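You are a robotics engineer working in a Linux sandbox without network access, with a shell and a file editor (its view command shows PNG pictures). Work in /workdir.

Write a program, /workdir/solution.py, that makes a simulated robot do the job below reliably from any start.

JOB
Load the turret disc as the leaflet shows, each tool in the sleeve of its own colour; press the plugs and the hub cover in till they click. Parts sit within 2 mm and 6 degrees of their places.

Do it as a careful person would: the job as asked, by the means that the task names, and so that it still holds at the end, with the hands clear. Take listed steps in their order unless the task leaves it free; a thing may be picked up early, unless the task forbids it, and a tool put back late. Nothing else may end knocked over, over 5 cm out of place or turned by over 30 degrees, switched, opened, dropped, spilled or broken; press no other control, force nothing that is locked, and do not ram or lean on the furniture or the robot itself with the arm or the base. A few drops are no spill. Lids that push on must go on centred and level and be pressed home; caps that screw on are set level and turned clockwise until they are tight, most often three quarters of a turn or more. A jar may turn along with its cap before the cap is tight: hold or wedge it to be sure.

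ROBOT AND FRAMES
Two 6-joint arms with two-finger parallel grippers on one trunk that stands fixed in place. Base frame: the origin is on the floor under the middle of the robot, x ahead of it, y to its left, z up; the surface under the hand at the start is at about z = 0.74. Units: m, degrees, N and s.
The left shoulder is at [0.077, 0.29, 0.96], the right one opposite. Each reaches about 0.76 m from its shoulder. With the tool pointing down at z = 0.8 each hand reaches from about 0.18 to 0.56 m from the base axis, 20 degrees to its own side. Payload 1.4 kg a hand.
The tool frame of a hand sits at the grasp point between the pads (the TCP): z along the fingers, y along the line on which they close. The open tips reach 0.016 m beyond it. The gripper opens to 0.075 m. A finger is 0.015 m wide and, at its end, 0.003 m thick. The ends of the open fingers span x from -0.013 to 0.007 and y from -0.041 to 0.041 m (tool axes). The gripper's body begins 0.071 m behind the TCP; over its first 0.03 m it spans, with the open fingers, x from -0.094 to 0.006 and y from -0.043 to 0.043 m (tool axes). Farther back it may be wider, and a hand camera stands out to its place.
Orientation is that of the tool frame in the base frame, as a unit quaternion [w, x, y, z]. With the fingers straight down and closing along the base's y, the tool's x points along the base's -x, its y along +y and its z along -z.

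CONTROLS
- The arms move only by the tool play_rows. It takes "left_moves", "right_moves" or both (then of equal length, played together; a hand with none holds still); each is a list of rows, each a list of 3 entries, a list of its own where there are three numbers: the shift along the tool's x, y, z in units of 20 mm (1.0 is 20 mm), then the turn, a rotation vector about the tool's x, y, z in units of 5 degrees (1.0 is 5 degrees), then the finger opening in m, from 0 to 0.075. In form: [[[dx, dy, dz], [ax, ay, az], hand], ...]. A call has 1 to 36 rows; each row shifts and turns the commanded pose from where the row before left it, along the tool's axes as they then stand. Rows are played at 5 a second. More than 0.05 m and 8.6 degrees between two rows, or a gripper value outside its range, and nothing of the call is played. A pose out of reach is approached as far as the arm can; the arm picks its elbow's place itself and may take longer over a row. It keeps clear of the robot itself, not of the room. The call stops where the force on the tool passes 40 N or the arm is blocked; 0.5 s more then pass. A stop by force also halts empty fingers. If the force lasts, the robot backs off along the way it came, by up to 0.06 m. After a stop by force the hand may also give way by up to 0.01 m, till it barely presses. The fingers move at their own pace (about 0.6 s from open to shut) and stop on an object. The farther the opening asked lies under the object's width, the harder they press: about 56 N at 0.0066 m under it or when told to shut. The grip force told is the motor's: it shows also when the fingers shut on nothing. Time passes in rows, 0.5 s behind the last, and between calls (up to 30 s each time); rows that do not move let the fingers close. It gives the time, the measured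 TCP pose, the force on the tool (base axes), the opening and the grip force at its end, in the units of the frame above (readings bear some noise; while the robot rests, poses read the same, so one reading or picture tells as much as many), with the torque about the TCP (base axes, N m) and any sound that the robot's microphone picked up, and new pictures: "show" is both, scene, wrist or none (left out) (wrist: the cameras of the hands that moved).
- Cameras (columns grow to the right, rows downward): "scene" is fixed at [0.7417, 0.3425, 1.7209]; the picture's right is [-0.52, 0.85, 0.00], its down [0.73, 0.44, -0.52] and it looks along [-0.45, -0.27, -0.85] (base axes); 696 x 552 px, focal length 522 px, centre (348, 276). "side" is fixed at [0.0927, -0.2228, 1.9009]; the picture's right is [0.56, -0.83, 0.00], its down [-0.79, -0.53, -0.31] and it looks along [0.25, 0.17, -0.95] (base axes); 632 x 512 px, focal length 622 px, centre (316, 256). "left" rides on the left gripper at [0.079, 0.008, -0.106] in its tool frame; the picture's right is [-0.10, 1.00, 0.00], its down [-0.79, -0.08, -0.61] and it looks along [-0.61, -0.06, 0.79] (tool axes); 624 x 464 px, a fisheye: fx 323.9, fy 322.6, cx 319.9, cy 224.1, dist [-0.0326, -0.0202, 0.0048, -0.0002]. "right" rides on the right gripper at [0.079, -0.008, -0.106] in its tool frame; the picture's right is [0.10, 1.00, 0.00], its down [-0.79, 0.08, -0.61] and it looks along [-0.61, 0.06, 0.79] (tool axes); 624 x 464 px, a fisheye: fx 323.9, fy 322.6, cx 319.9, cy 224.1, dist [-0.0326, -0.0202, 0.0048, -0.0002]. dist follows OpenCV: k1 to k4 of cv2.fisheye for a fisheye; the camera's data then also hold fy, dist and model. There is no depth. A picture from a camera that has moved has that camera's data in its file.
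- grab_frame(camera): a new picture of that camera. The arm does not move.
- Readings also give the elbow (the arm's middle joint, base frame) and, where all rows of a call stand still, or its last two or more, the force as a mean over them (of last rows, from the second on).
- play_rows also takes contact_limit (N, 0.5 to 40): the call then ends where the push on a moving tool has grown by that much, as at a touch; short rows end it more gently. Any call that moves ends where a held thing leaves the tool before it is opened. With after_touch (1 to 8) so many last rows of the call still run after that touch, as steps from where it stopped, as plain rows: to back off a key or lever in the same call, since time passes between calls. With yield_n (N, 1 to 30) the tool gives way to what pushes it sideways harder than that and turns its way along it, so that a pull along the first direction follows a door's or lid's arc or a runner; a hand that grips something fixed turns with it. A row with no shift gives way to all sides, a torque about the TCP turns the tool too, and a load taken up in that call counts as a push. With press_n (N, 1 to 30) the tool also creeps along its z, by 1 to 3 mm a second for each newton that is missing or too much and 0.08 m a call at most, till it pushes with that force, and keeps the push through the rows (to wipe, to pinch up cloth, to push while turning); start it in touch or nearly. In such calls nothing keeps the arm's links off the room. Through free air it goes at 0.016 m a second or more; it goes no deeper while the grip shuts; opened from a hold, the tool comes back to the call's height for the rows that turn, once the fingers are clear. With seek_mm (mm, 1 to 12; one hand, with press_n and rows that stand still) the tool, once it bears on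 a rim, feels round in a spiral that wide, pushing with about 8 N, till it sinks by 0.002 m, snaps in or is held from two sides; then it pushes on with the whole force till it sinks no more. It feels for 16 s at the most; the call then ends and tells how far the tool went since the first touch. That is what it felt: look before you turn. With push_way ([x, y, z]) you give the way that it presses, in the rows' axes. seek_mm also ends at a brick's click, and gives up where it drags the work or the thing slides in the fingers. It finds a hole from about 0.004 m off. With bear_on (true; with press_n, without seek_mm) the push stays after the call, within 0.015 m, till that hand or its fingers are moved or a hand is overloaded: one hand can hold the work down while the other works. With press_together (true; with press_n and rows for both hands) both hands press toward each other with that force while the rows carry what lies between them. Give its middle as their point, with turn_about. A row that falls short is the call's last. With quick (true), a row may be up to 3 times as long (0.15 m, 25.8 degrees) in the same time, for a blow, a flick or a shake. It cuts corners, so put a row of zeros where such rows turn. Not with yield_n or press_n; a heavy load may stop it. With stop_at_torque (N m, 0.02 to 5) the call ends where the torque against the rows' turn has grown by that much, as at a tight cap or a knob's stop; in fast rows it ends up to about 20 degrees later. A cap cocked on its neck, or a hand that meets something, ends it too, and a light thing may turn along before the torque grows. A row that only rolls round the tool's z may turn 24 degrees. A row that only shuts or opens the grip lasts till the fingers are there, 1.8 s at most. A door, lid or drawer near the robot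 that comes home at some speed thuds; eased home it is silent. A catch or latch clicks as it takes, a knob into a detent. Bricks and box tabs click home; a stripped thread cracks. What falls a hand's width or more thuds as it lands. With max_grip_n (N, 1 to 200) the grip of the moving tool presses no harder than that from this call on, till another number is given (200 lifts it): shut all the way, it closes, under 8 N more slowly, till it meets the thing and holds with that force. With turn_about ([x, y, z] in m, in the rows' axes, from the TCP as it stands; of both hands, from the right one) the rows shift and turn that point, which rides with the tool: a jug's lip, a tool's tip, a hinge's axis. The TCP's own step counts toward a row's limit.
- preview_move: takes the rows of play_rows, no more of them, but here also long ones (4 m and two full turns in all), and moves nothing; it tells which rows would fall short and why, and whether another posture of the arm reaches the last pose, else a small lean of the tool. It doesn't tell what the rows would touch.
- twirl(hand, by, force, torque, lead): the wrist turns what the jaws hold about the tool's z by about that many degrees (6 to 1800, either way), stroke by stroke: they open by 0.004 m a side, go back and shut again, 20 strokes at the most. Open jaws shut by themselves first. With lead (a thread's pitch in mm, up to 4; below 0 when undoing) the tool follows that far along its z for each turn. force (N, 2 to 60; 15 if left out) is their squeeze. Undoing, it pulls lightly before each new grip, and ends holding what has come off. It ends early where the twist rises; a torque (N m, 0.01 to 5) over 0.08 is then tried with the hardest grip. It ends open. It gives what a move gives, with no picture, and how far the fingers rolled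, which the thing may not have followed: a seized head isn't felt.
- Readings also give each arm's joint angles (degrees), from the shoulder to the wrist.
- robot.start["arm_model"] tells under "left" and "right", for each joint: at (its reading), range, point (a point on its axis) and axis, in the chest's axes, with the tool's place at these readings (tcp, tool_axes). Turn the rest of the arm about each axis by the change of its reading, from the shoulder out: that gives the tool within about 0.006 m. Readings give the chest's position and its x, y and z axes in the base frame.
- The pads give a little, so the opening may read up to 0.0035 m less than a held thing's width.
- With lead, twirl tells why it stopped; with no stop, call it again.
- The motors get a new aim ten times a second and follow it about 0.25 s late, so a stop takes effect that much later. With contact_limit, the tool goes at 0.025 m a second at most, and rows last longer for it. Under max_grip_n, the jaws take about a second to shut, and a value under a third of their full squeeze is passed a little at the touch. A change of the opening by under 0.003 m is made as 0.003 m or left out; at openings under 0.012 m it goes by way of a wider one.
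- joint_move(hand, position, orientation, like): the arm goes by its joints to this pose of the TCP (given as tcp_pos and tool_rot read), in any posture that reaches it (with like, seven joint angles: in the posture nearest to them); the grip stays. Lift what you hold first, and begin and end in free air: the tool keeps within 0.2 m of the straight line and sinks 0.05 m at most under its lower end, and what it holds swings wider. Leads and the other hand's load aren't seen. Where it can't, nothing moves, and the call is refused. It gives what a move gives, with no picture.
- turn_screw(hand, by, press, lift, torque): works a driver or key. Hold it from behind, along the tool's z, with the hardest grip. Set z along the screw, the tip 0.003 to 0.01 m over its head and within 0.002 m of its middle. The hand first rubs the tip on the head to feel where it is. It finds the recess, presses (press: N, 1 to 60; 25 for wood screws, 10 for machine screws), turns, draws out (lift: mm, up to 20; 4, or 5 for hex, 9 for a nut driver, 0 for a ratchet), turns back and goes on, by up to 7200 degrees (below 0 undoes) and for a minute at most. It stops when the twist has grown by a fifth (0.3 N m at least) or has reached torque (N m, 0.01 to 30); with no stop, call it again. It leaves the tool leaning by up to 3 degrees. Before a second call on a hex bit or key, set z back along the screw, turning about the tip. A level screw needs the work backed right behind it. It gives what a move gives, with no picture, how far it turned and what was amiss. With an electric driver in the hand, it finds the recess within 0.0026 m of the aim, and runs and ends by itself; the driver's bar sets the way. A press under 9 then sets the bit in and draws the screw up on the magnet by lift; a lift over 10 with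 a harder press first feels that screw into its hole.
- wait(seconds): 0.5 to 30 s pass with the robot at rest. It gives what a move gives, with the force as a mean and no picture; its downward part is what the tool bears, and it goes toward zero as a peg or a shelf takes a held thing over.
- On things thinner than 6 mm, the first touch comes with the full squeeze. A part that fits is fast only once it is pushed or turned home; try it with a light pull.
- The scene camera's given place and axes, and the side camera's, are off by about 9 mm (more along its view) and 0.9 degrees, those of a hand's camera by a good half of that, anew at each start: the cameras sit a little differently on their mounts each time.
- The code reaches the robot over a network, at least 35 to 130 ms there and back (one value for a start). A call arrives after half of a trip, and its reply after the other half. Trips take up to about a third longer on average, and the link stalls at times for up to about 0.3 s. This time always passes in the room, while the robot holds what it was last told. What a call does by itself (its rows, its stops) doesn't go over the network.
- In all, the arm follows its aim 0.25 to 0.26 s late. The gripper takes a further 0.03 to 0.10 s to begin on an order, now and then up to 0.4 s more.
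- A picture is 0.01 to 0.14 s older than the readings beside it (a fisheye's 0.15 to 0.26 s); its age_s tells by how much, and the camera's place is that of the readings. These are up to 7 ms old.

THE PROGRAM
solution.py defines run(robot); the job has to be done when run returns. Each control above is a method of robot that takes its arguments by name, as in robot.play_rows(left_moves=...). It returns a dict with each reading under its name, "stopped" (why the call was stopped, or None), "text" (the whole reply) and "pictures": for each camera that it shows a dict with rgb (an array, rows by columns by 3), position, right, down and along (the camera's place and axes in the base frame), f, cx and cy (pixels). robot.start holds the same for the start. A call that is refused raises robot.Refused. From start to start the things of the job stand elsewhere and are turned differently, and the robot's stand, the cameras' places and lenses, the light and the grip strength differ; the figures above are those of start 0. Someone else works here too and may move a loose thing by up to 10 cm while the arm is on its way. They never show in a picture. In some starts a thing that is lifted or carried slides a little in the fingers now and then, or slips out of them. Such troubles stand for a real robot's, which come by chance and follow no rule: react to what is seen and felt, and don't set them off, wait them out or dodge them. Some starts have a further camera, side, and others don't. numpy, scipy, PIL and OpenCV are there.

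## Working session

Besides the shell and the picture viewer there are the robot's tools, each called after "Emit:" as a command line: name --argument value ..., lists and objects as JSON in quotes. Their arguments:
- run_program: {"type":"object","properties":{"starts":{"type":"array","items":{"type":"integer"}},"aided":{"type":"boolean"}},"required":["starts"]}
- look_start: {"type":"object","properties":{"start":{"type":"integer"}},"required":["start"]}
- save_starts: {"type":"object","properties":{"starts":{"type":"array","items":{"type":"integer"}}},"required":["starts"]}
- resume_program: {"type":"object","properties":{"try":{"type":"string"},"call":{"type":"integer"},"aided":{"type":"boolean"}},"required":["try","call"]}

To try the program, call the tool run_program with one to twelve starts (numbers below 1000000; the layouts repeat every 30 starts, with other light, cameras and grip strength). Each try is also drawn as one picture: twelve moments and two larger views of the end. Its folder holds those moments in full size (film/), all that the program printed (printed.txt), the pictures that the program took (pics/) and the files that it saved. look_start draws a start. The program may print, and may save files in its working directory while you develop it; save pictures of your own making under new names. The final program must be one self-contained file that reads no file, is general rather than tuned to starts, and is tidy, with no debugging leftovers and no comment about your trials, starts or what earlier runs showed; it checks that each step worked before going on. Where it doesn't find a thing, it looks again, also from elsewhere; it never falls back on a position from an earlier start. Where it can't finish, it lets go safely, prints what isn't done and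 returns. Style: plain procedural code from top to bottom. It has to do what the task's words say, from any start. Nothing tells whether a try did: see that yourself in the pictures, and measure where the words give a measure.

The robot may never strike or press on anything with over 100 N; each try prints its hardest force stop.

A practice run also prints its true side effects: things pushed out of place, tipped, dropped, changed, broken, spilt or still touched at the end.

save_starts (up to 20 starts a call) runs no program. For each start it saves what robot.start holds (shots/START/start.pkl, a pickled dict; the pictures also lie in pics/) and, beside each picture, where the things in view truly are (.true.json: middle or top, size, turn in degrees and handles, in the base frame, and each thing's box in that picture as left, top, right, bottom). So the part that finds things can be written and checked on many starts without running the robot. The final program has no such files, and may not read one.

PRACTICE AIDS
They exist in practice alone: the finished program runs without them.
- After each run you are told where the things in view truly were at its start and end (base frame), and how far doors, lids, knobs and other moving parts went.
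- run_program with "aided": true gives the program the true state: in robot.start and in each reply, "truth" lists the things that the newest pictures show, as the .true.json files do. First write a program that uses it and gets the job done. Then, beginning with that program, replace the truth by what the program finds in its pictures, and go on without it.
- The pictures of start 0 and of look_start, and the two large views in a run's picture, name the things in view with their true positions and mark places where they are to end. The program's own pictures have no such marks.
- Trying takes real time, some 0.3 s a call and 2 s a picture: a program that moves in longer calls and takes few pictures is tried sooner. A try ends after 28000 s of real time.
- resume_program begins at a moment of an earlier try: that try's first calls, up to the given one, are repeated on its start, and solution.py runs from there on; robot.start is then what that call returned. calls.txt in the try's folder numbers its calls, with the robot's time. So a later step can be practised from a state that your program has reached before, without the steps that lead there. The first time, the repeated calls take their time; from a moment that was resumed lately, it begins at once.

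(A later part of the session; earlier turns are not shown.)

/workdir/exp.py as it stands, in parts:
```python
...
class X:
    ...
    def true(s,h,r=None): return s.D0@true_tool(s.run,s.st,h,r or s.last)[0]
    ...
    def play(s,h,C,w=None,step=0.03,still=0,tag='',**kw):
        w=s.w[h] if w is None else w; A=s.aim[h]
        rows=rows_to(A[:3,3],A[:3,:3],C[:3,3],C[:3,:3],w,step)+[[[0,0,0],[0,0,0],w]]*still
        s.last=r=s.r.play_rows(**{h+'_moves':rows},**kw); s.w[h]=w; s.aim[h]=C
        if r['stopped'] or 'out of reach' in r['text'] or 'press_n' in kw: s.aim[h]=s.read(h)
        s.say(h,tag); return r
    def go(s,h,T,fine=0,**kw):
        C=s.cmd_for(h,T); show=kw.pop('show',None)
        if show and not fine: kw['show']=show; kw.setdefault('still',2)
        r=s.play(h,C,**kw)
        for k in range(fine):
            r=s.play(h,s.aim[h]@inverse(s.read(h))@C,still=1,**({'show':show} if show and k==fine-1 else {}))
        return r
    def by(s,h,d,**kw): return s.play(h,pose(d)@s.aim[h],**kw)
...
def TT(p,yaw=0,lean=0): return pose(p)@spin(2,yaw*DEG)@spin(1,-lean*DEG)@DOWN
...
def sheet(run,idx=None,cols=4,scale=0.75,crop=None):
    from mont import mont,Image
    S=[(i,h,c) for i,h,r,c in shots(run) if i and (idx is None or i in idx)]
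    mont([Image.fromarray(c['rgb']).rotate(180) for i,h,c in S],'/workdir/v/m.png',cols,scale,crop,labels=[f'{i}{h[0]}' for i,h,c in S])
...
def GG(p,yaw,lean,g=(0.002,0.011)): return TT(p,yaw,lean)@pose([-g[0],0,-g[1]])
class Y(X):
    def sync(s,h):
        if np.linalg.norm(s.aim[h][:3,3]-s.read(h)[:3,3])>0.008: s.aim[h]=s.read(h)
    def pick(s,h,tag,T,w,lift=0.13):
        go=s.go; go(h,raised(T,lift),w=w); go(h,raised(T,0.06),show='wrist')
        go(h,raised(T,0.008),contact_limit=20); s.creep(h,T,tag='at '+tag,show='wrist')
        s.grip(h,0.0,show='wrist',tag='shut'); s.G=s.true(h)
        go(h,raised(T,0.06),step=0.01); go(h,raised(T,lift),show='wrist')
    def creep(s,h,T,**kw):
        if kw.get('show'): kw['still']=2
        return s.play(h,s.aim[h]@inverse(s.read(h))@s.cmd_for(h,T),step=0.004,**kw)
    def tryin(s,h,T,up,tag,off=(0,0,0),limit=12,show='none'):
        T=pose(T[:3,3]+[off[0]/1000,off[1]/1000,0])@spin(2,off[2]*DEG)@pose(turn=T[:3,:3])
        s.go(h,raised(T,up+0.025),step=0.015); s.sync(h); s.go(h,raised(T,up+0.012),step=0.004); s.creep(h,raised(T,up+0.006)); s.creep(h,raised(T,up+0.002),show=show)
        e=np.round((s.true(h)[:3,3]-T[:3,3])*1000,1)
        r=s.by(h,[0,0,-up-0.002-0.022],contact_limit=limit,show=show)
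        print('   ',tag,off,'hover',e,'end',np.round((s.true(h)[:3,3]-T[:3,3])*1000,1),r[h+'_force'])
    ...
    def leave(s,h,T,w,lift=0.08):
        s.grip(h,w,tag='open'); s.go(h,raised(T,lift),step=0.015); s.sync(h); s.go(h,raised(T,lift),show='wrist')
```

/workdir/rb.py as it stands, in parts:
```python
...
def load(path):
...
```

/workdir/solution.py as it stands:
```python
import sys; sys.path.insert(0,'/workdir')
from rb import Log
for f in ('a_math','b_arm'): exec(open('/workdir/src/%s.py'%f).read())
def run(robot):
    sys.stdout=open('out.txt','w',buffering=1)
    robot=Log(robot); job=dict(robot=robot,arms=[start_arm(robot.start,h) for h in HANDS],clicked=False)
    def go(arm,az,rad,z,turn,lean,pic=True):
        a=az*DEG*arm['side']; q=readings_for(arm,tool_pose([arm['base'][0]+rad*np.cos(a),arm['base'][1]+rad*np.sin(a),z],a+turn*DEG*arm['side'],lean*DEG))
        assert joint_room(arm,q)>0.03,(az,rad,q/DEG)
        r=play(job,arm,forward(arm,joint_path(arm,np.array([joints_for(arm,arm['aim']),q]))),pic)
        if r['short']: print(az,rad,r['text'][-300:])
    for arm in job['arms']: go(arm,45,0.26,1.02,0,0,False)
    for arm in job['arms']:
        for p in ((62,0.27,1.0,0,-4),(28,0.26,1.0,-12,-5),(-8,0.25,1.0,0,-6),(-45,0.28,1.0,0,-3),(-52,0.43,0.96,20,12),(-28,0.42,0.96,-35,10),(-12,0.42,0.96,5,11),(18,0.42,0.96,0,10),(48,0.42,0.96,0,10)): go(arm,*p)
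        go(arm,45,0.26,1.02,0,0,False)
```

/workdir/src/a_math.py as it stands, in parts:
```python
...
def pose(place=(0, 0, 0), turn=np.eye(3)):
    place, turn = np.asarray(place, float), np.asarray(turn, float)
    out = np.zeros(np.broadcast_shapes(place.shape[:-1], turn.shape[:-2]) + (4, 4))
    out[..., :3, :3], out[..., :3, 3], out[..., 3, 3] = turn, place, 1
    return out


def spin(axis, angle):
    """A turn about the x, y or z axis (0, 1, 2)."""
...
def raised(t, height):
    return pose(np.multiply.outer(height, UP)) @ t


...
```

```bash
cd /workdir; cat rb.py vis.py dfit.py mont.py exp.py oldcal.py; ls runs runs/015_start0 runs/015_start0/pics shots | head -150
```

```text
import numpy as np, os, sys, time, pickle
from scipy.spatial.transform import Rotation as Rot
np.set_printoptions(precision=4,suppress=True,linewidth=200)
def R_of(q): return Rot.from_quat([q[1],q[2],q[3],q[0]]).as_matrix()
DOWN=np.diag([-1.,1.,-1.])
def Rz(d): return Rot.from_euler('z',d,degrees=True).as_matrix()
def Ry(d): return Rot.from_euler('y',d,degrees=True).as_matrix()
def Rx(d): return Rot.from_euler('x',d,degrees=True).as_matrix()
def rows_to(p0,R0,p1,R1,w,step=0.03,ang=7):
    rv=Rot.from_matrix(R0.T@R1).as_rotvec()
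    n=int(max(1,np.ceil(np.linalg.norm(p1-p0)/step),np.ceil(np.degrees(np.linalg.norm(rv))/ang)))
    rows=[];R=R0
    for i in range(n):
        rows.append([list(R.T@(p1-p0)/n/0.02),list(np.degrees(rv)/n/5),w]); R=R@Rot.from_rotvec(rv/n).as_matrix()
    return rows
STD=('time','chest','left_','right_','left joints','right joints')
def extra(r): return ' | '.join(l for l in r['text'].split('\n') if not l.startswith(STD))
class Log:
    def __init__(s,robot):
        s.r=robot; s.start=robot.start; s.Refused=robot.Refused; s.f=open('log.pkl','wb'); s.n=0; s.dump('start',{},robot.start)
    def dump(s,name,kw,r):
        import cv2
        q=dict(r); q['pictures']={c:{**{k:v for k,v in p.items() if k!='rgb'},'png':cv2.imencode('.png',p['rgb'])[1]} for c,p in r.get('pictures',{}).items()}
        pickle.dump((name,kw,q),s.f); s.f.flush()
    def __getattr__(s,name):
        def f(**kw):
            r=getattr(s.r,name)(**kw); s.n+=1; s.dump(name,kw,r); return r
        return f
def load(path):
    import cv2
    out=[]
    with open(path+'/log.pkl','rb') as f:
        while True:
            try: n,kw,r=pickle.load(f)
            except EOFError: break
            for p in r['pictures'].values(): p['rgb']=cv2.imdecode(p.pop('png'),cv2.IMREAD_COLOR)
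            out.append((n,kw,r))
    return out
class Arms:
    def __init__(s,robot):
        s.r=robot; st=robot.start
        s.cmd={h:(np.array(st[h+'_tcp_pos']),R_of(st[h+'_tool_rot'])) for h in('left','right')}
        s.w={h:min(0.075,st[h+'_width']) for h in s.cmd}
    def go(s,h,p,R=None,w=None,show='none',still=2,step=0.03,quiet=False,**kw):
        p=np.array(p,float); R=s.cmd[h][1] if R is None else R; w=s.w[h] if w is None else w
        rows=rows_to(*s.cmd[h],p,R,w,step)
        r=s.r.play_rows(**{h+'_moves':rows+[[[0,0,0],[0,0,0],w]]*still},show=show,**kw)
        s.cmd[h]=(p,R); s.w[h]=w
        if not quiet: s.say(h,r)
        return r
    def say(s,h,r):
        p,R=s.cmd[h]
        print(s.r.n,h,p,'err',np.round((np.array(r[h+'_tcp_pos'])-p)*1000,1),np.round(np.degrees(Rot.from_matrix(R_of(r[h+'_tool_rot'])@R.T).as_rotvec()),2),r[h+'_force'],r[h+'_width'],r[h+'_gripper_force'],r['stopped'],r['time'],extra(r))
from kin import *
import cv2
def proj(c,X):
    """camera-frame points -> pixels"""
    X=np.asarray(X,float)
    if 'dist' not in c: return np.stack([c['f']*X[...,0]/X[...,2]+c['cx'],c['f']*X[...,1]/X[...,2]+c['cy']],-1)
    r=np.hypot(X[...,0],X[...,1])+1e-12; t=np.arctan2(r,X[...,2]); k=c['dist']; t2=t*t
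    s=t*(1+t2*(k[0]+t2*(k[1]+t2*(k[2]+t2*k[3]))))/r
    return np.stack([c['f']*s*X[...,0]+c['cx'],c['fy']*s*X[...,1]+c['cy']],-1)
def rays(c,uv):
    uv=np.asarray(uv,float); x=(uv[...,0]-c['cx'])/c['f']; y=(uv[...,1]-c['cy'])/c.get('fy',c['f'])
    if 'dist' not in c:
        d=np.stack([x,y,np.ones_like(x)],-1); return d/np.linalg.norm(d,axis=-1,keepdims=True)
    rd=np.hypot(x,y)+1e-12; t=rd.copy(); k=c['dist']
    for _ in range(12):
        t2=t*t; t=rd/(1+t2*(k[0]+t2*(k[1]+t2*(k[2]+t2*k[3]))))
    s=np.sin(t)/rd
    return np.stack([s*x,s*y,np.cos(t)],-1)
def T_(R,p):
    T=np.eye(4);T[:3,:3]=R;T[:3,3]=p;return T
def inv(T): return T_(T[:3,:3].T,-T[:3,:3].T@T[:3,3])
def app(T,X): return np.asarray(X)@T[:3,:3].T+T[:3,3]
def camT(c):
    U,_,V=np.linalg.svd(np.stack([c['right'],c['down'],c['along']],1)); return T_(U@V,c['position'])
def ex(v): return T_(Rot.from_rotvec(v[3:6]).as_matrix(),v[:3])
def lg(T): return np.r_[T[:3,3],Rot.from_matrix(T[:3,:3]).as_rotvec()]
def rectify(c,Tco,x0,x1,y0,y1,z,res):
    xs=np.arange(x0,x1,res);ys=np.arange(y0,y1,res)
    G=np.stack(list(np.meshgrid(xs,ys))+[np.full((len(ys),len(xs)),z)],-1)
    uv=proj(c,app(Tco,G)).astype(np.float32)
    return cv2.remap(c['rgb'],uv[...,0],uv[...,1],cv2.INTER_CUBIC)
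def save(n,im): cv2.imwrite(n,im[...,::-1])
def pic(path):
    import json
    c=json.load(open(path+'.json')); c={k:np.array(v) if isinstance(v,list) else v for k,v in c.items()}
    c['rgb']=cv2.imread(path+'.png')[...,::-1].copy(); return c
from vis import *
from scipy.ndimage import gaussian_filter1d
ANG=np.radians(180+45*np.arange(8)); U8=np.stack([np.cos(ANG),np.sin(ANG),0*ANG],1)
LCOL=np.array([[160,45,45],[42,85,165],[180,155,35],[40,112,58],[172,172,168],[180,155,35],[180,88,25],[180,155,35]],float)
GREY=np.array([103,107,108.])
def seg(a,b,n,trim=0.15):
    a=np.array(a,float);b=np.array(b,float);t=np.linspace(trim,1-trim,n)[:,None]
    return a+t*(b-a),np.tile((b-a)/np.linalg.norm(b-a),(n,1))
def circ(c,r,n):
    a=np.arange(n)*2*np.pi/n; u=np.stack([np.cos(a),np.sin(a),0*a],1)
    return np.array(c)+r*u,np.stack([-u[:,1],u[:,0],0*a],1)
G0=np.array([0.0473,0.0090,0.0086,0.0006,0.1175,0.085,0.0103,0.0,0.0])  # label ring, half x, half y, x shift, apothem, hole ring, hole r, hole z, outline z
def disc_edges(g=G0):
    P=[];Tn=[];C=[];K=[]
    for k in range(8):
        c=U8[k]*g[0]+[g[3],0,0]; q=[c+[sx*g[1],sy*g[2],0] for sx,sy in((1,1),(-1,1),(-1,-1),(1,-1))]
        for i in range(4):
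            p,t=seg(q[i],q[(i+1)%4],5);P.append(p);Tn.append(t);d=LCOL[k]-GREY;C+=[d/np.linalg.norm(d)]*5;K+=[0]*5
        v=np.array([-U8[k][1],U8[k][0],0])*g[4]*np.tan(np.pi/8);c=U8[k]*g[4]+[0,0,g[8]]
        p,t=seg(c-v,c+v,14,0.06);P.append(p);Tn.append(t);C+=[np.zeros(3)]*14;K+=[1]*14
        p,t=circ(U8[k]*g[5]+[0,0,g[7]],g[6],12);P.append(p);Tn.append(t);C+=[-np.ones(3)/3**.5]*12;K+=[2]*12
    return np.concatenate(P),np.concatenate(Tn),np.array(C),np.array(K)
def gmask(c):
    if 'ok' not in c:
        g=c['rgb'].astype(np.float32); H,W=g.shape[:2]
        dark=(cv2.GaussianBlur(g,(0,0),1.5).max(2)<0.62*np.percentile(g.max(2),75)).astype(np.uint8)
        dark=cv2.morphologyEx(dark,cv2.MORPH_OPEN,np.ones((3,3)))
        n,lab=cv2.connectedComponents(dark); m=np.isin(lab,[l for l in set(lab[400:440,260:380].ravel())|{lab[0,0],lab[0,-1]} if l>0])
        c['ok']=cv2.dilate(m.astype(np.uint8),np.ones((7,7)))==0; c['fl']=g
    return c['ok']
def search(c,T,P,Tn,C,rad):
    ok=gmask(c); X=app(T,P); uv=proj(c,X); t=proj(c,X+Tn@T[:3,:3].T*1e-4)-uv; t/=np.linalg.norm(t,axis=1)[:,None]
    n=np.stack([t[:,1],-t[:,0]],1)   # towards the inside
    s=np.arange(-rad-2,rad+2.01,0.5); prof=0
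    for o in (-1,0,1):
        q=(uv[:,None]+s[None,:,None]*n[:,None]+o*t[:,None]).astype(np.float32)
        prof=prof+cv2.remap(c['fl'],q[...,0],q[...,1],cv2.INTER_LINEAR)/3
    d=gaussian_filter1d(prof,1.5,axis=1,order=1)*2
    g=np.where(C.any(1)[:,None],np.einsum('nsc,nc->ns',d,C),np.linalg.norm(d,axis=2))[:,3:-3]; s=s[3:-3]
    pk=np.zeros(g.shape,bool); pk[:,1:-1]=(g[:,1:-1]>=g[:,2:])&(g[:,1:-1]>g[:,:-2])
    sc=np.where(pk,g*np.exp(-0.5*(s/(rad*0.9))**2),0); j=sc.argmax(1).clip(1,len(s)-2); i=np.arange(len(P))
    a,b,e=g[i,j-1],g[i,j],g[i,j+1]; off=s[j]+0.5*(0.5*(a-e)/np.minimum(a-2*b+e,-1e-6)).clip(-1,1)
    H,W=ok.shape; iu=np.round(uv).astype(int); good=(iu[:,0]>4)&(iu[:,0]<W-5)&(iu[:,1]>4)&(iu[:,1]<H-5)&(X[:,2]>0.02)
    good&=ok[iu[:,1].clip(0,H-1),iu[:,0].clip(0,W-1)]
    return uv+off[:,None]*n,n,np.where(good&(sc[i,j]>0),np.clip((b-2)/8,0,1),0),good
def fit(c,T,P,Tn,C,K,rads=(8,5,3,2,2),wk=np.array([1,0.7,0.3])):
    for rad in rads:
        m,n,w,good=search(c,T,P,Tn,C,rad); w=w*wk[K]
        for it in range(4):
            X=app(T,P); r=((proj(c,X)-m)*n).sum(1)
            Jm=np.stack([((proj(c,app(T@ex(d),P))-m)*n).sum(1)-r for d in np.eye(6)*1e-6],1)/1e-6
            ww=w/(1+(r/(0.17*rad))**2); H=(Jm*ww[:,None]).T@Jm
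            T=T@ex(-np.linalg.solve(H+np.eye(6)*10,Jm.T@(ww*r)))
    return T,m,n,ww,r,good,H
def coarse(c,Tw,D,span=0.09):
    res=0.002; im=rectify(c,inv(Tw),D[0]-span-0.07,D[0]+span+0.07,D[1]-span-0.07,D[1]+span+0.07,D[2],res).astype(np.float32)
    ch=im/(im.sum(2,keepdims=True)+30); ch=cv2.GaussianBlur(ch-ch.mean(2,keepdims=True),(0,0),1.5); best=None
    for yaw in range(-16,17,4):
        for sc in (0.9,1,1.1):
            t=np.zeros((71,71,3),np.float32)
            for k in range(8):
                p=Rz(yaw)@U8[k]*0.0473*sc/res+35; q=np.array([p+Rz(yaw)@[sx*4.5,sy*4.5,0] for sx,sy in((1,1),(-1,1),(-1,-1),(1,-1))])[:,:2]
                cv2.fillConvexPoly(t,np.round(q*16).astype(np.int32),(LCOL[k]/LCOL[k].sum()-1/3).tolist(),shift=4)
            m=cv2.matchTemplate(ch,cv2.GaussianBlur(t,(0,0),1.5),cv2.TM_CCOEFF_NORMED); _,v,_,l=cv2.minMaxLoc(m)
            if best is None or v>best[0]: best=(v,yaw,sc,np.array([D[0]-span+l[0]*res,D[1]-span+l[1]*res,D[2]]))
    v,yaw,sc,p=best; p=Tw[:3,3]+(p-Tw[:3,3])/sc
    return inv(Tw)@T_(Rz(yaw),p),v
def draw(c,T,P,w=None,S=2,im=None,col=(0,255,0)):
    if im is None: im=cv2.resize(c['rgb'],None,fx=S,fy=S,interpolation=cv2.INTER_CUBIC)
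    for k,u in enumerate(proj(c,app(T,P))):
        if np.abs(u).max()<2000: cv2.circle(im,tuple(np.round(((u+0.5)*S-0.5)*16).astype(int)),14,col if w is None or w[k]>0.1 else (255,0,255),-1,cv2.LINE_AA,4)
    return im
import sys
from PIL import Image, ImageDraw
def mont(files,out,cols=3,scale=1.0,crop=None,labels=None):
    ims=[f if isinstance(f,Image.Image) else Image.open(f).convert('RGB') for f in files]
    if crop: ims=[i.crop(crop) for i in ims]
    if scale!=1: ims=[i.resize((int(i.width*scale),int(i.height*scale)),Image.LANCZOS) for i in ims]
    W=max(i.width for i in ims);H=max(i.height for i in ims)
    o=Image.new('RGB',(W*min(cols,len(ims)),H*((len(ims)+cols-1)//cols)))
    d=ImageDraw.Draw(o)
    for k,im in enumerate(ims):
        o.paste(im,((k%cols)*W,(k//cols)*H))
        l=labels[k] if labels else (files[k].split('/')[-1] if isinstance(files[k],str) else '')
        d.text(((k%cols)*W+3,(k//cols)*H+3),str(l),fill=(255,255,0))
    o.save(out)
if __name__=='__main__':
    cols=int(sys.argv[1]);scale=float(sys.argv[2]);crop=eval(sys.argv[3])
    mont(sys.argv[4:],'v/m.png',cols,scale,crop)
from oldcal import *
class X:
    """experiment driver for start 0 with the stored calibration; world = disc frame shifted to D0"""
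    D0=pose([0.381,-0.050,0.803])
    def __init__(s,robot,run='006_start0'):
        sys.stdout=open('out.txt','w',buffering=1)
        s.r=Log(robot); s.st=load('/workdir/runs/'+run)[0][2] if 0 else pickle.load(open('/workdir/shots/0/start.pkl','rb')); s.run=run; s.last=robot.start
        s.arm={h:make_arm(s.st,h) for h in HANDS}; s.w={h:min(0.075,s.last[h+'_width']) for h in HANDS}
        s.aim={h:s.read(h) for h in HANDS}
    def read(s,h,r=None): r=r or s.last; return T_(R_of(r[h+'_tool_rot']),r[h+'_tcp_pos'])
    def true(s,h,r=None): return s.D0@true_tool(s.run,s.st,h,r or s.last)[0]
    def cam(s,h,r=None): t=true_tool(s.run,s.st,h,r or s.last); return s.D0@t[0]@t[1]
    def cmd_for(s,h,T):
        v,M=V[s.run,h]; arm=s.arm[h]; q=joints_for(arm,pose([v[16],v[17],0.798])@spin(2,v[18])@inverse(s.D0)@T)
        q=q-v[:6]-np.pad(grav(arm,q)*v[6:10]*0.01,(1,1))
        if np.isnan(q).any() or (q<arm['limits'][:,0]).any() or (q>arm['limits'][:,1]).any(): print('LIMIT',q/DEG)
        return forward(arm,q)
    def play(s,h,C,w=None,step=0.03,still=0,tag='',**kw):
        w=s.w[h] if w is None else w; A=s.aim[h]
        rows=rows_to(A[:3,3],A[:3,:3],C[:3,3],C[:3,:3],w,step)+[[[0,0,0],[0,0,0],w]]*still
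        s.last=r=s.r.play_rows(**{h+'_moves':rows},**kw); s.w[h]=w; s.aim[h]=C
        if r['stopped'] or 'out of reach' in r['text'] or 'press_n' in kw: s.aim[h]=s.read(h)
        s.say(h,tag); return r
    def go(s,h,T,fine=0,**kw):
        C=s.cmd_for(h,T); show=kw.pop('show',None)
        if show and not fine: kw['show']=show; kw.setdefault('still',2)
        r=s.play(h,C,**kw)
        for k in range(fine):
            r=s.play(h,s.aim[h]@inverse(s.read(h))@C,still=1,**({'show':show} if show and k==fine-1 else {}))
        return r
    def by(s,h,d,**kw): return s.play(h,pose(d)@s.aim[h],**kw)
    def grip(s,h,w,**kw): return s.play(h,s.aim[h],w=w,**kw)
    def say(s,h,tag=''):
        r=s.last; T=s.true(h)
        if tag or short(r).replace('TOUCH','')[35:] or 'click' in r['text']: print(s.r.n,tag,h[0],np.round(T[:3,3]*1000,1),'F',r[h+'_force'],'w',r[h+'_width'],r[h+'_gripper_force'],'t',r['time'],short(r))
import re
def short(r):
    t=re.sub(r'stops so far: \d+, the hardest at \d+ N( \| )?','',extra(r))
    t=t.replace('the force on the tool changed by as much as was asked; the commanded pose now lies on the row\'s line, as far along as the tool got','TOUCH').replace(' (the readings are from after the stop); the commanded pose is now the measured one','')
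    return t[:260]
def TT(p,yaw=0,lean=0): return pose(p)@spin(2,yaw*DEG)@spin(1,-lean*DEG)@DOWN
ST0=pickle.load(open('/workdir/shots/0/start.pkl','rb'))
def cam0(h,r): t=true_tool('006_start0',ST0,h,r); return X.D0@t[0]@t[1]
def tool0(h,r): return X.D0@true_tool('006_start0',ST0,h,r)[0]
def shots(run):
    return [(i,h,r,r['pictures'][h]) for i,(n,kw,r) in enumerate(load('/workdir/runs/'+run)) for h in HANDS if h in r['pictures'] and h+'_tcp_pos' in r]
def drop(c,T,uv,z):
    d=rays(c,np.array(uv,float))@T[:3,:3].T; return T[:3,3]+d*((z-T[2,3])/d[...,2])[...,None]
def tri(obs):
    A=0;b=0
    for c,T,uv in obs:
        d=T[:3,:3]@rays(c,np.array(uv,float)); P=np.eye(3)-np.outer(d,d); A=A+P; b=b+P@T[:3,3]
    return np.linalg.solve(A,b)
def sheet(run,idx=None,cols=4,scale=0.75,crop=None):
    from mont import mont,Image
    S=[(i,h,c) for i,h,r,c in shots(run) if i and (idx is None or i in idx)]
    mont([Image.fromarray(c['rgb']).rotate(180) for i,h,c in S],'/workdir/v/m.png',cols,scale,crop,labels=[f'{i}{h[0]}' for i,h,c in S])
def side(c,Tc,p,half=0.035,z0=-0.01,z1=0.04,res=0.0001,gain=1.0):
    """picture on the upright plane through p; ticks in mm above p"""
    p=np.array(p,float); v=p-Tc[:3,3]; v[2]=0; v=unit(v); F=pose(p,np.stack([np.cross(-UP,v),-UP,v],1))
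    im=np.clip(rectify(c,inverse(Tc)@F,-half,half,-z1,-z0,0,res)*gain,0,255).astype(np.uint8)
    for k in range(int(np.ceil(z0*200))*5,int(z1*1000),5): y=int((z1-k/1000)/res); cv2.line(im,(0,y),(10,y),(0,255,255),1); cv2.putText(im,str(k),(12,y+4),0,0.4,(0,255,255))
    for k in range(-int(half*200)*5,int(half*1000),5): x=int((half+k/1000)/res); cv2.line(im,(x,0),(x,10),(0,255,255),1); cv2.putText(im,str(k),(x-8,22),0,0.35,(0,255,255))
    return im
def GG(p,yaw,lean,g=(0.002,0.011)): return TT(p,yaw,lean)@pose([-g[0],0,-g[1]])
class Y(X):
    def sync(s,h):
        if np.linalg.norm(s.aim[h][:3,3]-s.read(h)[:3,3])>0.008: s.aim[h]=s.read(h)
    def pick(s,h,tag,T,w,lift=0.13):
        go=s.go; go(h,raised(T,lift),w=w); go(h,raised(T,0.06),show='wrist')
        go(h,raised(T,0.008),contact_limit=20); s.creep(h,T,tag='at '+tag,show='wrist')
        s.grip(h,0.0,show='wrist',tag='shut'); s.G=s.true(h)
        go(h,raised(T,0.06),step=0.01); go(h,raised(T,lift),show='wrist')
    def creep(s,h,T,**kw):
        if kw.get('show'): kw['still']=2
        return s.play(h,s.aim[h]@inverse(s.read(h))@s.cmd_for(h,T),step=0.004,**kw)
    def tryin(s,h,T,up,tag,off=(0,0,0),limit=12,show='none'):
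        T=pose(T[:3,3]+[off[0]/1000,off[1]/1000,0])@spin(2,off[2]*DEG)@pose(turn=T[:3,:3])
        s.go(h,raised(T,up+0.025),step=0.015); s.sync(h); s.go(h,raised(T,up+0.012),step=0.004); s.creep(h,raised(T,up+0.006)); s.creep(h,raised(T,up+0.002),show=show)
        e=np.round((s.true(h)[:3,3]-T[:3,3])*1000,1)
        r=s.by(h,[0,0,-up-0.002-0.022],contact_limit=limit,show=show)
        print('   ',tag,off,'hover',e,'end',np.round((s.true(h)[:3,3]-T[:3,3])*1000,1),r[h+'_force'])
    def press(s,h,T,forces=(8,14,20,26,30)):
        for f in forces:
            r=s.play(h,s.aim[h],still=8,press_n=f,push_way=list(s.aim[h][:3,:3].T@[0,0,-1]),tag='press %d'%f)
            if 'click' in r['text'] or r['stopped']: break
        s.by(h,[0,0,max(0,r[h+'_force'][2]-4)/700],step=0.01,tag='relax'); s.aim[h]=s.read(h)
    def leave(s,h,T,w,lift=0.08):
        s.grip(h,w,tag='open'); s.go(h,raised(T,lift),step=0.015); s.sync(h); s.go(h,raised(T,lift),show='wrist')
import sys; sys.path.insert(0,'/workdir'); sys.path.insert(0,'/workdir/src')
from vis import *
from a_math import *
V=pickle.load(open('/workdir/calv.pkl','rb'))
def grav(arm,q):
    F=joint_frames(arm,q); P=[f[...,:3,3] for f in F]
    ms=[((P[2]+P[3])/2,1.0,2),(P[3],0.5,3),(P[4],0.4,4),(carry(F[5],np.array([[-0.044,0,-0.1]]))[...,0,:],0.7,5)]
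    return np.stack([sum((np.cross(c-P[j],[0,0,-9.81*w])*F[j][...,:3,ax]).sum(-1) for c,w,l in ms if l>=j) for j,ax in((1,1),(2,1),(3,1),(4,0))],-1)
def true_tool(run,st,h,r):
    """in the disc's frame"""
    v,M=V[run,h]; arm=make_arm(st,h); q=joints_for(arm,T_(R_of(r[h+'_tool_rot']),r[h+'_tcp_pos']))
    q=q+v[:6]+np.pad(grav(arm,q)*v[6:10]*0.01,(1,1)); Di=inverse(pose([v[16],v[17],0.798])@spin(2,v[18]))
    return Di@forward(arm,q),M@from_six(v[10:16]),[Di@f for f in joint_frames(arm,q)]
def box(x0,x1,y0,y1,z0,z1):
    c=np.array([[x,y,z] for x in(x0,x1) for y in(y0,y1) for z in(z0,z1)]); t=np.linspace(0,1,12)[:,None]
    return np.concatenate([c[i]+t*(c[j]-c[i]) for i in range(8) for j in range(i) if bin(i^j).count('1')==1])
runs:
003_start4
004_start0
005_start0
006_start0
006_start1
007_start1
007_start3
008_start0
009_start0
010_start0
011_start0
012_start0
013_start0
014_start0
015_start0
015_start14
015_start17
015_start2
015_start7
015_start8

runs/015_start0:
calls.txt
film
film.png
log.pkl
out.txt
pics
printed.txt
solution.py

runs/015_start0/pics:
000_left.json
000_left.png
000_right.json
000_right.png
000_scene.json
000_scene.png
000_side.json
000_side.png
004_left.json
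004_left.png
005_left.json
005_left.png
006_left.json
006_left.png
008_left.json
008_left.png
009_left.json
009_left.png
010_left.json
010_left.png
012_left.json
012_left.png
013_left.json
013_left.png
015_left.json
015_left.png
017_right.json
017_right.png
019_right.json
019_right.png
020_right.json
020_right.png
021_right.json
021_right.png
023_right.json
023_right.png
024_right.json
024_right.png
025_right.json
025_right.png
027_right.json
027_right.png
028_right.json
028_right.png

shots:
0
1
10
11
12
13
14
15
16
17
18
19
2
20
21
22
23
24
25
26
27
28
29
3
4
5
6
7
8
9
```

View /workdir/start0/pics/000_scene.png

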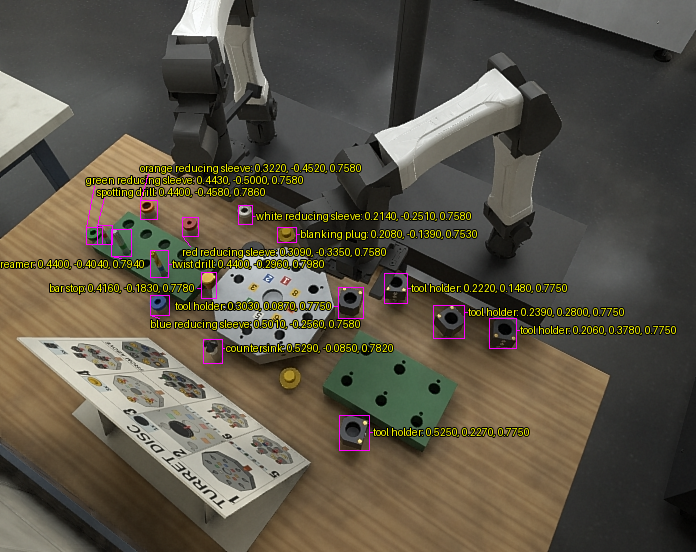

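```bash
cd /workdir; cat > sh.py <<'E'
from exp import *
sheet(sys.argv[1],None,int(sys.argv[2]) if len(sys.argv)>2 else 5,float(sys.argv[3]) if len(sys.argv)>3 else 0.6)
E
python sh.py 015_start0 5 0.62
```

```text
(no output)
```

View /workdir/v/m.png

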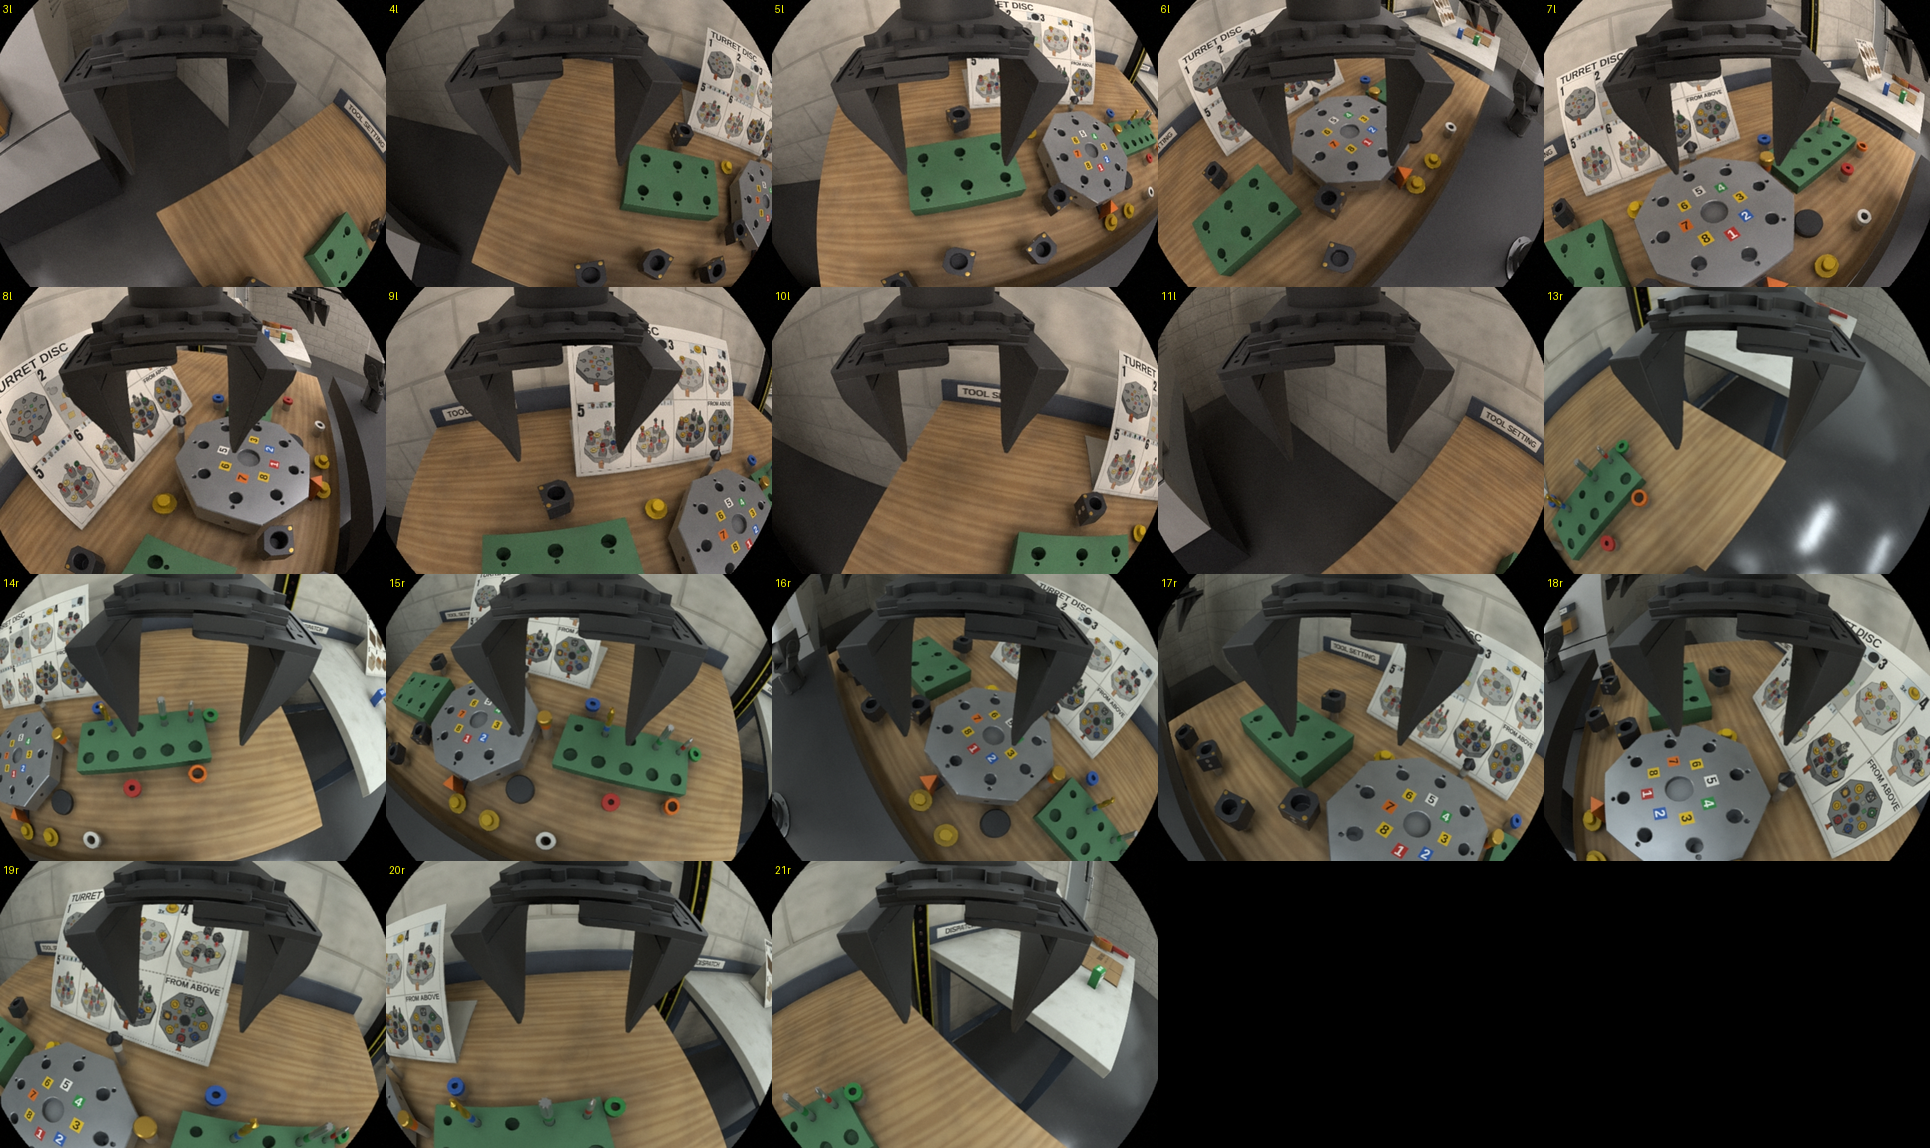

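```bash
cd /workdir; cat runs/012_start0/solution.py; echo ------; cat runs/014_start0/solution.py; echo -----; cat runs/011_start0/solution.py; python - <<'E'
import json
for t in json.load(open('/workdir/shots/0/pics/000_scene.true.json'))['things']: print({k:v for k,v in t.items() if k!='box'})
E
```

```text
import sys; sys.path.insert(0,'/workdir')
from exp import *
def run(robot):
    x=X(robot); go=x.go
    go('left',TT([0.28,0.3,1.0])); go('right',TT([0.28,-0.3,1.0]))
    def show(h,tag,lean=0):
        o='left' if h=='right' else 'right'; m=np.array([1,1 if h=='right' else -1,1]); sg=m[1]
        Vw=np.array([0.28,0.11,0.90])*m+[0,-0.05*(h=='left'),0]; u=np.array([0.5,-0.866,0])*m
        go(h,TT(Vw+0.18*u+[0,0,0.06],-55*sg*(lean==0)+20*sg*(lean>0),lean))
        go(o,TT(Vw+[0,0,0.03],-60*sg,55)); go(o,TT(Vw,-60*sg,55))
        for yaw in ((-55,0,35) if lean==0 else (20,35)):
            go(h,TT(Vw+0.14*u+[0,0,0.03],yaw*sg,lean),show='wrist',tag='show'); x.grip(o,0.075,show='wrist')
        go(o,TT(Vw+[0,0,0.05],-60*sg,55)); go(o,TT([0.28,0.3*sg,1.0]))
    def pick(h,tag,p,yaw,lean,w,lift=0.15):
        p=np.array(p)
        go(h,TT(p+[0,0,lift],yaw,lean),w=w); go(h,TT(p+[0,0,0.06],yaw,lean),show='wrist',fine=1)
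        go(h,TT(p,yaw,lean),contact_limit=15,fine=1,tag='at '+tag,show='wrist')
        x.grip(h,0.0,show='wrist',tag='shut')
        go(h,TT(p+[0,0,0.06],yaw,lean),step=0.01); go(h,TT(p+[0,0,lift],yaw,lean),show='wrist')
    def put(h,tag,p,yaw,lean,w,up,press=False):
        p=np.array(p)
        go(h,TT(p+[0,0,0.1],yaw,lean)); go(h,TT(p+[0,0,up+0.01],yaw,lean),fine=1); go(h,TT(p+[0,0,up],yaw,lean),contact_limit=15,show='wrist',tag='hover '+tag)
        go(h,TT(p+[0,0,-0.015],yaw,lean),contact_limit=12,tag='down',show='wrist')
        if press:
            for k in range(4):
                r=x.by(h,[0,0,-0.004],tag='press',step=0.002,still=2,show='wrist')
                if r['stopped']: break
            x.play(h,x.read(h),tag='relax')
        x.grip(h,w,tag='open'); go(h,TT(p+[0,0,0.1],yaw,lean),step=0.015,show='wrist')
    pick('right','cover',[0.2884,-0.1746,0.756],45,35,0.066); show('right','cover',35)
    put('right','cover',[0.381,-0.05,0.815],45,35,0.066,0.015,True); go('right',TT([0.28,-0.3,1.0]))
    pick('left','plug',[0.494,0.059,0.772],-45,12,0.034); show('left','plug',12)
    put('left','plug',[0.441,0.010,0.822],-45,12,0.034,0.025,True)
    pick('left','holder',[0.222,0.148,0.798],-64,0,0.065); show('left','holder')
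    put('left','holder',[0.381,0.035,0.828],0,0,0.058,0.04)
------
import sys; sys.path.insert(0,'/workdir')
from exp import *
def run(robot):
    x=Y(robot); go=x.go
    go('left',TT([0.28,0.3,1.0])); go('right',TT([0.28,-0.3,1.0]))
    def show(h,tag,lean=0):
        o='left' if h=='right' else 'right'; m=np.array([1,1 if h=='right' else -1,1]); sg=m[1]
        Vw=np.array([0.28,0.11,0.90])*m+[0,-0.05*(h=='left'),0]; u=np.array([0.5,-0.866,0])*m
        go(h,TT(Vw+0.18*u+[0,0,0.06],-55*sg,lean))
        go(o,TT(Vw+[0,0,0.03],-60*sg,55)); go(o,TT(Vw,-60*sg,55))
        for yaw in (-55,-10,35):
            go(h,TT(Vw+0.14*u+[0,0,0.03],yaw*sg,lean),show='wrist',tag='show'); x.grip(o,0.075,show='wrist')
        go(o,TT(Vw+[0,0,0.05],-60*sg,55)); go(o,TT([0.28,0.3*sg,1.0]))
    h='right'; x.pick(h,'cover',GG([0.2884,-0.1746,0.756],45,22),0.066)
    T=GG([0.381,-0.05,0.803+0.008],45,22); go(h,raised(T,0.08))
    for off in ((2,0,0),(-2,0,0),(0,2,0),(0,-2,0),(0,0,0)): x.tryin(h,T,0.008,'cover',off,show='wrist' if off==(0,0,0) else 'none')
    x.press(h,T); x.leave(h,T,0.066); go(h,TT([0.28,-0.3,1.0]))
    h='left'; x.pick(h,'plug',GG([0.4935,0.060,0.7625],-45,18),0.032)
    T=GG([0.441,0.010,0.803+0.0105],-45,18); go(h,raised(T,0.08))
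    for off in ((2,0,0),(-2,0,0),(0,2,0),(0,-2,0),(0,0,0)): x.tryin(h,T,0.012,'plug',off,show='wrist' if off==(0,0,0) else 'none')
    x.press(h,T); x.leave(h,T,0.04)
    g=(-0.003,0.003); x.pick(h,'holder',GG([0.222,0.148,0.795],-64,0,g),0.065); show('left','holder')
    T=GG([0.381,0.035,0.803+0.025],0,0,g); go(h,raised(T,0.08))
    for off in ((2,0,0),(-2,0,0),(0,2,0),(0,-2,0),(0,0,4),(0,0,-4),(0,0,0)): x.tryin(h,T,0.032,'holder',off,show='wrist' if off==(0,0,0) else 'none')
    x.leave(h,T,0.058)
-----
import sys; sys.path.insert(0,'/workdir')
from exp import *
def run(robot):
    x=X(robot); go=x.go
    go('left',TT([0.28,0.3,1.0])); go('right',TT([0.28,-0.3,1.0]))
    Vw=np.array([0.28,0.11,0.90]); u=np.array([0.5,-0.866,0])
    go('left',TT(Vw+[0,0,0.03],-60,55)); go('left',TT(Vw,-60,55))
    def show(h,tag):
        go(h,TT(Vw+0.16*u+[0,0,0.04],-55),tag=tag)
        go(h,TT(Vw+0.13*u+[0,0,0.02],-55),show='wrist'); x.grip('left',0.075,show='wrist')
        go(h,TT(Vw+0.13*u+[0,0,0.085],-55)); go(h,TT(Vw+0.07*u+[0,0,0.085],-55)); x.grip('left',0.075,show='wrist')
        go(h,TT(Vw+0.16*u+[0,0,0.07],-30))
    h='right'
    for tag,p,yaw,lean,w,lift in (('cover',[0.2884,-0.1746,0.760],-40,0,0.07,0.15),('plug',[0.208,-0.139,0.774],0,0,0.04,0.15),('white',[0.214,-0.251,0.778],0,0,0.055,0.15),
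                      ('red',[0.309,-0.335,0.778],0,0,0.055,0.15),('orange',[0.322,-0.452,0.778],-20,0,0.055,0.15),
                      ('bar',[0.416,-0.183,0.815],10,0,0.05,0.13),('twist',[0.44,-0.296,0.83],0,0,0.04,0.11),('reamer',[0.44,-0.404,0.83],-10,0,0.04,0.11),('spot',[0.44,-0.458,0.82],-20,0,0.04,0.11)):
        p=np.array(p)
        go(h,TT(p+[0,0,lift],yaw,lean),w=w); go(h,TT(p+[0,0,0.04],yaw,lean),show='wrist',fine=1)
        go(h,TT(p,yaw,lean),contact_limit=10,fine=1,tag='at '+tag); keep=x.aim[h]
        x.grip(h,0.0,show='wrist',tag='shut',max_grip_n=30)
        go(h,TT(p+[0,0,0.04],yaw,lean),step=0.01); go(h,TT(p+[0,0,lift],yaw,lean))
        show(h,tag)
        go(h,TT(p+[0,0,lift],yaw,lean)); go(h,TT(p+[0,0,0.04],yaw,lean),fine=1)
        go(h,TT(p+[0,0,-0.008],yaw,lean),contact_limit=4,tag='down')
        x.grip(h,w); go(h,TT(p+[0,0,lift],yaw,lean),step=0.015)
{'name': 'tool holder', 'centre': [0.206, 0.378, 0.775], 'size': [0.044, 0.044, 0.07], 'yaw': 22.0, 'tilt': 0, 'foot_top_z': [0.74, 0.81]}
{'name': 'red reducing sleeve', 'centre': [0.309, -0.335, 0.758], 'size': [0.032, 0.032, 0.036], 'yaw': 128.0, 'tilt': 0, 'foot_top_z': [0.74, 0.776]}
{'name': 'spotting drill', 'centre': [0.44, -0.458, 0.786], 'size': [0.01, 0.01, 0.085], 'yaw': -90.0, 'tilt': 0, 'foot_top_z': [0.744, 0.829]}
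{'name': 'tool holder', 'centre': [0.303, 0.087, 0.775], 'size': [0.044, 0.044, 0.07], 'yaw': -164.0, 'tilt': 0, 'foot_top_z': [0.74, 0.81]}
{'name': 'blue reducing sleeve', 'centre': [0.501, -0.256, 0.758], 'size': [0.032, 0.032, 0.036], 'yaw': -49.0, 'tilt': 0, 'foot_top_z': [0.74, 0.776]}
{'name': 'twist drill', 'centre': [0.44, -0.296, 0.798], 'size': [0.012, 0.012, 0.108], 'yaw': -90.0, 'tilt': 0, 'foot_top_z': [0.744, 0.851]}
{'name': 'tool holder', 'centre': [0.222, 0.148, 0.775], 'size': [0.044, 0.044, 0.07], 'yaw': 26.0, 'tilt': 0, 'foot_top_z': [0.74, 0.81]}
{'name': 'green reducing sleeve', 'centre': [0.443, -0.5, 0.758], 'size': [0.032, 0.032, 0.036], 'yaw': -2.0, 'tilt': 0, 'foot_top_z': [0.74, 0.776]}
{'name': 'reamer', 'centre': [0.44, -0.404, 0.794], 'size': [0.015, 0.015, 0.1], 'yaw': -90.0, 'tilt': 0, 'foot_top_z': [0.744, 0.844]}
{'name': 'tool holder', 'centre': [0.239, 0.28, 0.775], 'size': [0.044, 0.044, 0.07], 'yaw': -114.0, 'tilt': 0, 'foot_top_z': [0.74, 0.81]}
{'name': 'white reducing sleeve', 'centre': [0.214, -0.251, 0.758], 'size': [0.032, 0.032, 0.036], 'yaw': -145.0, 'tilt': 0, 'foot_top_z': [0.74, 0.776]}
{'name': 'countersink', 'centre': [0.529, -0.085, 0.782], 'size': [0.028, 0.028, 0.084], 'yaw': -177.0, 'tilt': 0, 'foot_top_z': [0.74, 0.824]}
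{'name': 'tool holder', 'centre': [0.525, 0.227, 0.775], 'size': [0.044, 0.044, 0.07], 'yaw': 104.0, 'tilt': 0, 'foot_top_z': [0.74, 0.81]}
{'name': 'orange reducing sleeve', 'centre': [0.322, -0.452, 0.758], 'size': [0.032, 0.032, 0.036], 'yaw': 24.0, 'tilt': 0, 'foot_top_z': [0.74, 0.776]}
{'name': 'bar stop', 'centre': [0.416, -0.183, 0.778], 'size': [0.028, 0.028, 0.076], 'yaw': 165.0, 'tilt': 0, 'foot_top_z': [0.74, 0.816]}
{'name': 'blanking plug', 'centre': [0.208, -0.139, 0.753], 'size': [0.042, 0.042, 0.027], 'yaw': 153.0, 'tilt': 0, 'foot_top_z': [0.74, 0.767]}
```

```bash
cd /workdir; cat >> exp.py <<'E'
class Z(Y):
    def seek(s,h,T,up,tag,off=(0,0,0),force=10,mm=5,rows=2,show='none'):
        T0=T; T=pose(T[:3,3]+[off[0]/1000,off[1]/1000,0])@spin(2,off[2]*DEG)@pose(turn=T[:3,:3])
        s.go(h,raised(T,up+0.025),step=0.015); s.sync(h); s.go(h,raised(T,up+0.012),step=0.004); s.creep(h,raised(T,up+0.006)); s.creep(h,raised(T,up+0.002))
        e=np.round((s.true(h)[:3,3]-T0[:3,3])*1000,1); t=s.last['time']
        r=s.play(h,s.aim[h],still=rows,press_n=force,seek_mm=mm,push_way=list(s.aim[h][:3,:3].T@[0,0,-1]),show=show)
        print('   ',tag,off,'hover',e,'end',np.round((s.true(h)[:3,3]-T0[:3,3])*1000,1),r[h+'_force'],round(r['time']-t,1),'s')
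        s.by(h,[0,0,0.02],step=0.006)
E
sed -i 's/return t\[:260\]/return t[:420]/' exp.py
cat > solution.py <<'E'
import sys; sys.path.insert(0,'/workdir')
from exp import *
def run(robot):
    x=Z(robot); go=x.go
    go('left',TT([0.28,0.3,1.0])); go('right',TT([0.28,-0.3,1.0]))
    OFF=((3,0,0),(-3,0,0),(0,3,0),(0,-3,0))
    h='left'; x.pick(h,'plug',GG([0.4935,0.060,0.7625],-45,18),0.032)
    T=GG([0.441,0.010,0.803+0.0105],-45,18); go(h,raised(T,0.08))
    for off in OFF: x.seek(h,T,0.012,'plug',off,show='wrist')
    x.tryin(h,T,0.012,'plug'); x.leave(h,T,0.04)
    g=(-0.003,0.003); x.pick(h,'holder',GG([0.222,0.148,0.795],-64,0,g),0.065)
    T=GG([0.381,0.035,0.803+0.019],0,0,g); go(h,raised(T,0.08))
    for off in OFF+((0,0,5),(0,0,-5),(0,0,9)): x.seek(h,T,0.036,'holder',off,show='wrist')
    x.tryin(h,T,0.036,'holder',show='wrist'); x.leave(h,T,0.058); go(h,TT([0.28,0.3,1.0]))
    h='right'; x.pick(h,'sleeve',GG([0.309,-0.335,0.771],-5,12),0.05)
    T=GG([0.381,0.035,0.803+0.034+0.005],45,12); go(h,raised(T,0.08))
    for off in OFF: x.seek(h,T,0.026,'sleeve',off,show='wrist')
    x.tryin(h,T,0.026,'sleeve',show='wrist'); x.leave(h,T,0.05); go(h,TT([0.28,-0.3,1.0]))
    x.pick(h,'spot',GG([0.44,-0.458,0.744+0.065],-22,15,g),0.04)
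    T=GG([0.381,0.035,0.811+0.065],45,15,g); go(h,raised(T,0.08))
    for off in OFF: x.seek(h,T,0.036,'spot',off,show='wrist')
    x.tryin(h,T,0.036,'spot',show='wrist'); x.leave(h,T,0.04)
E
```

```text
(no output)
```

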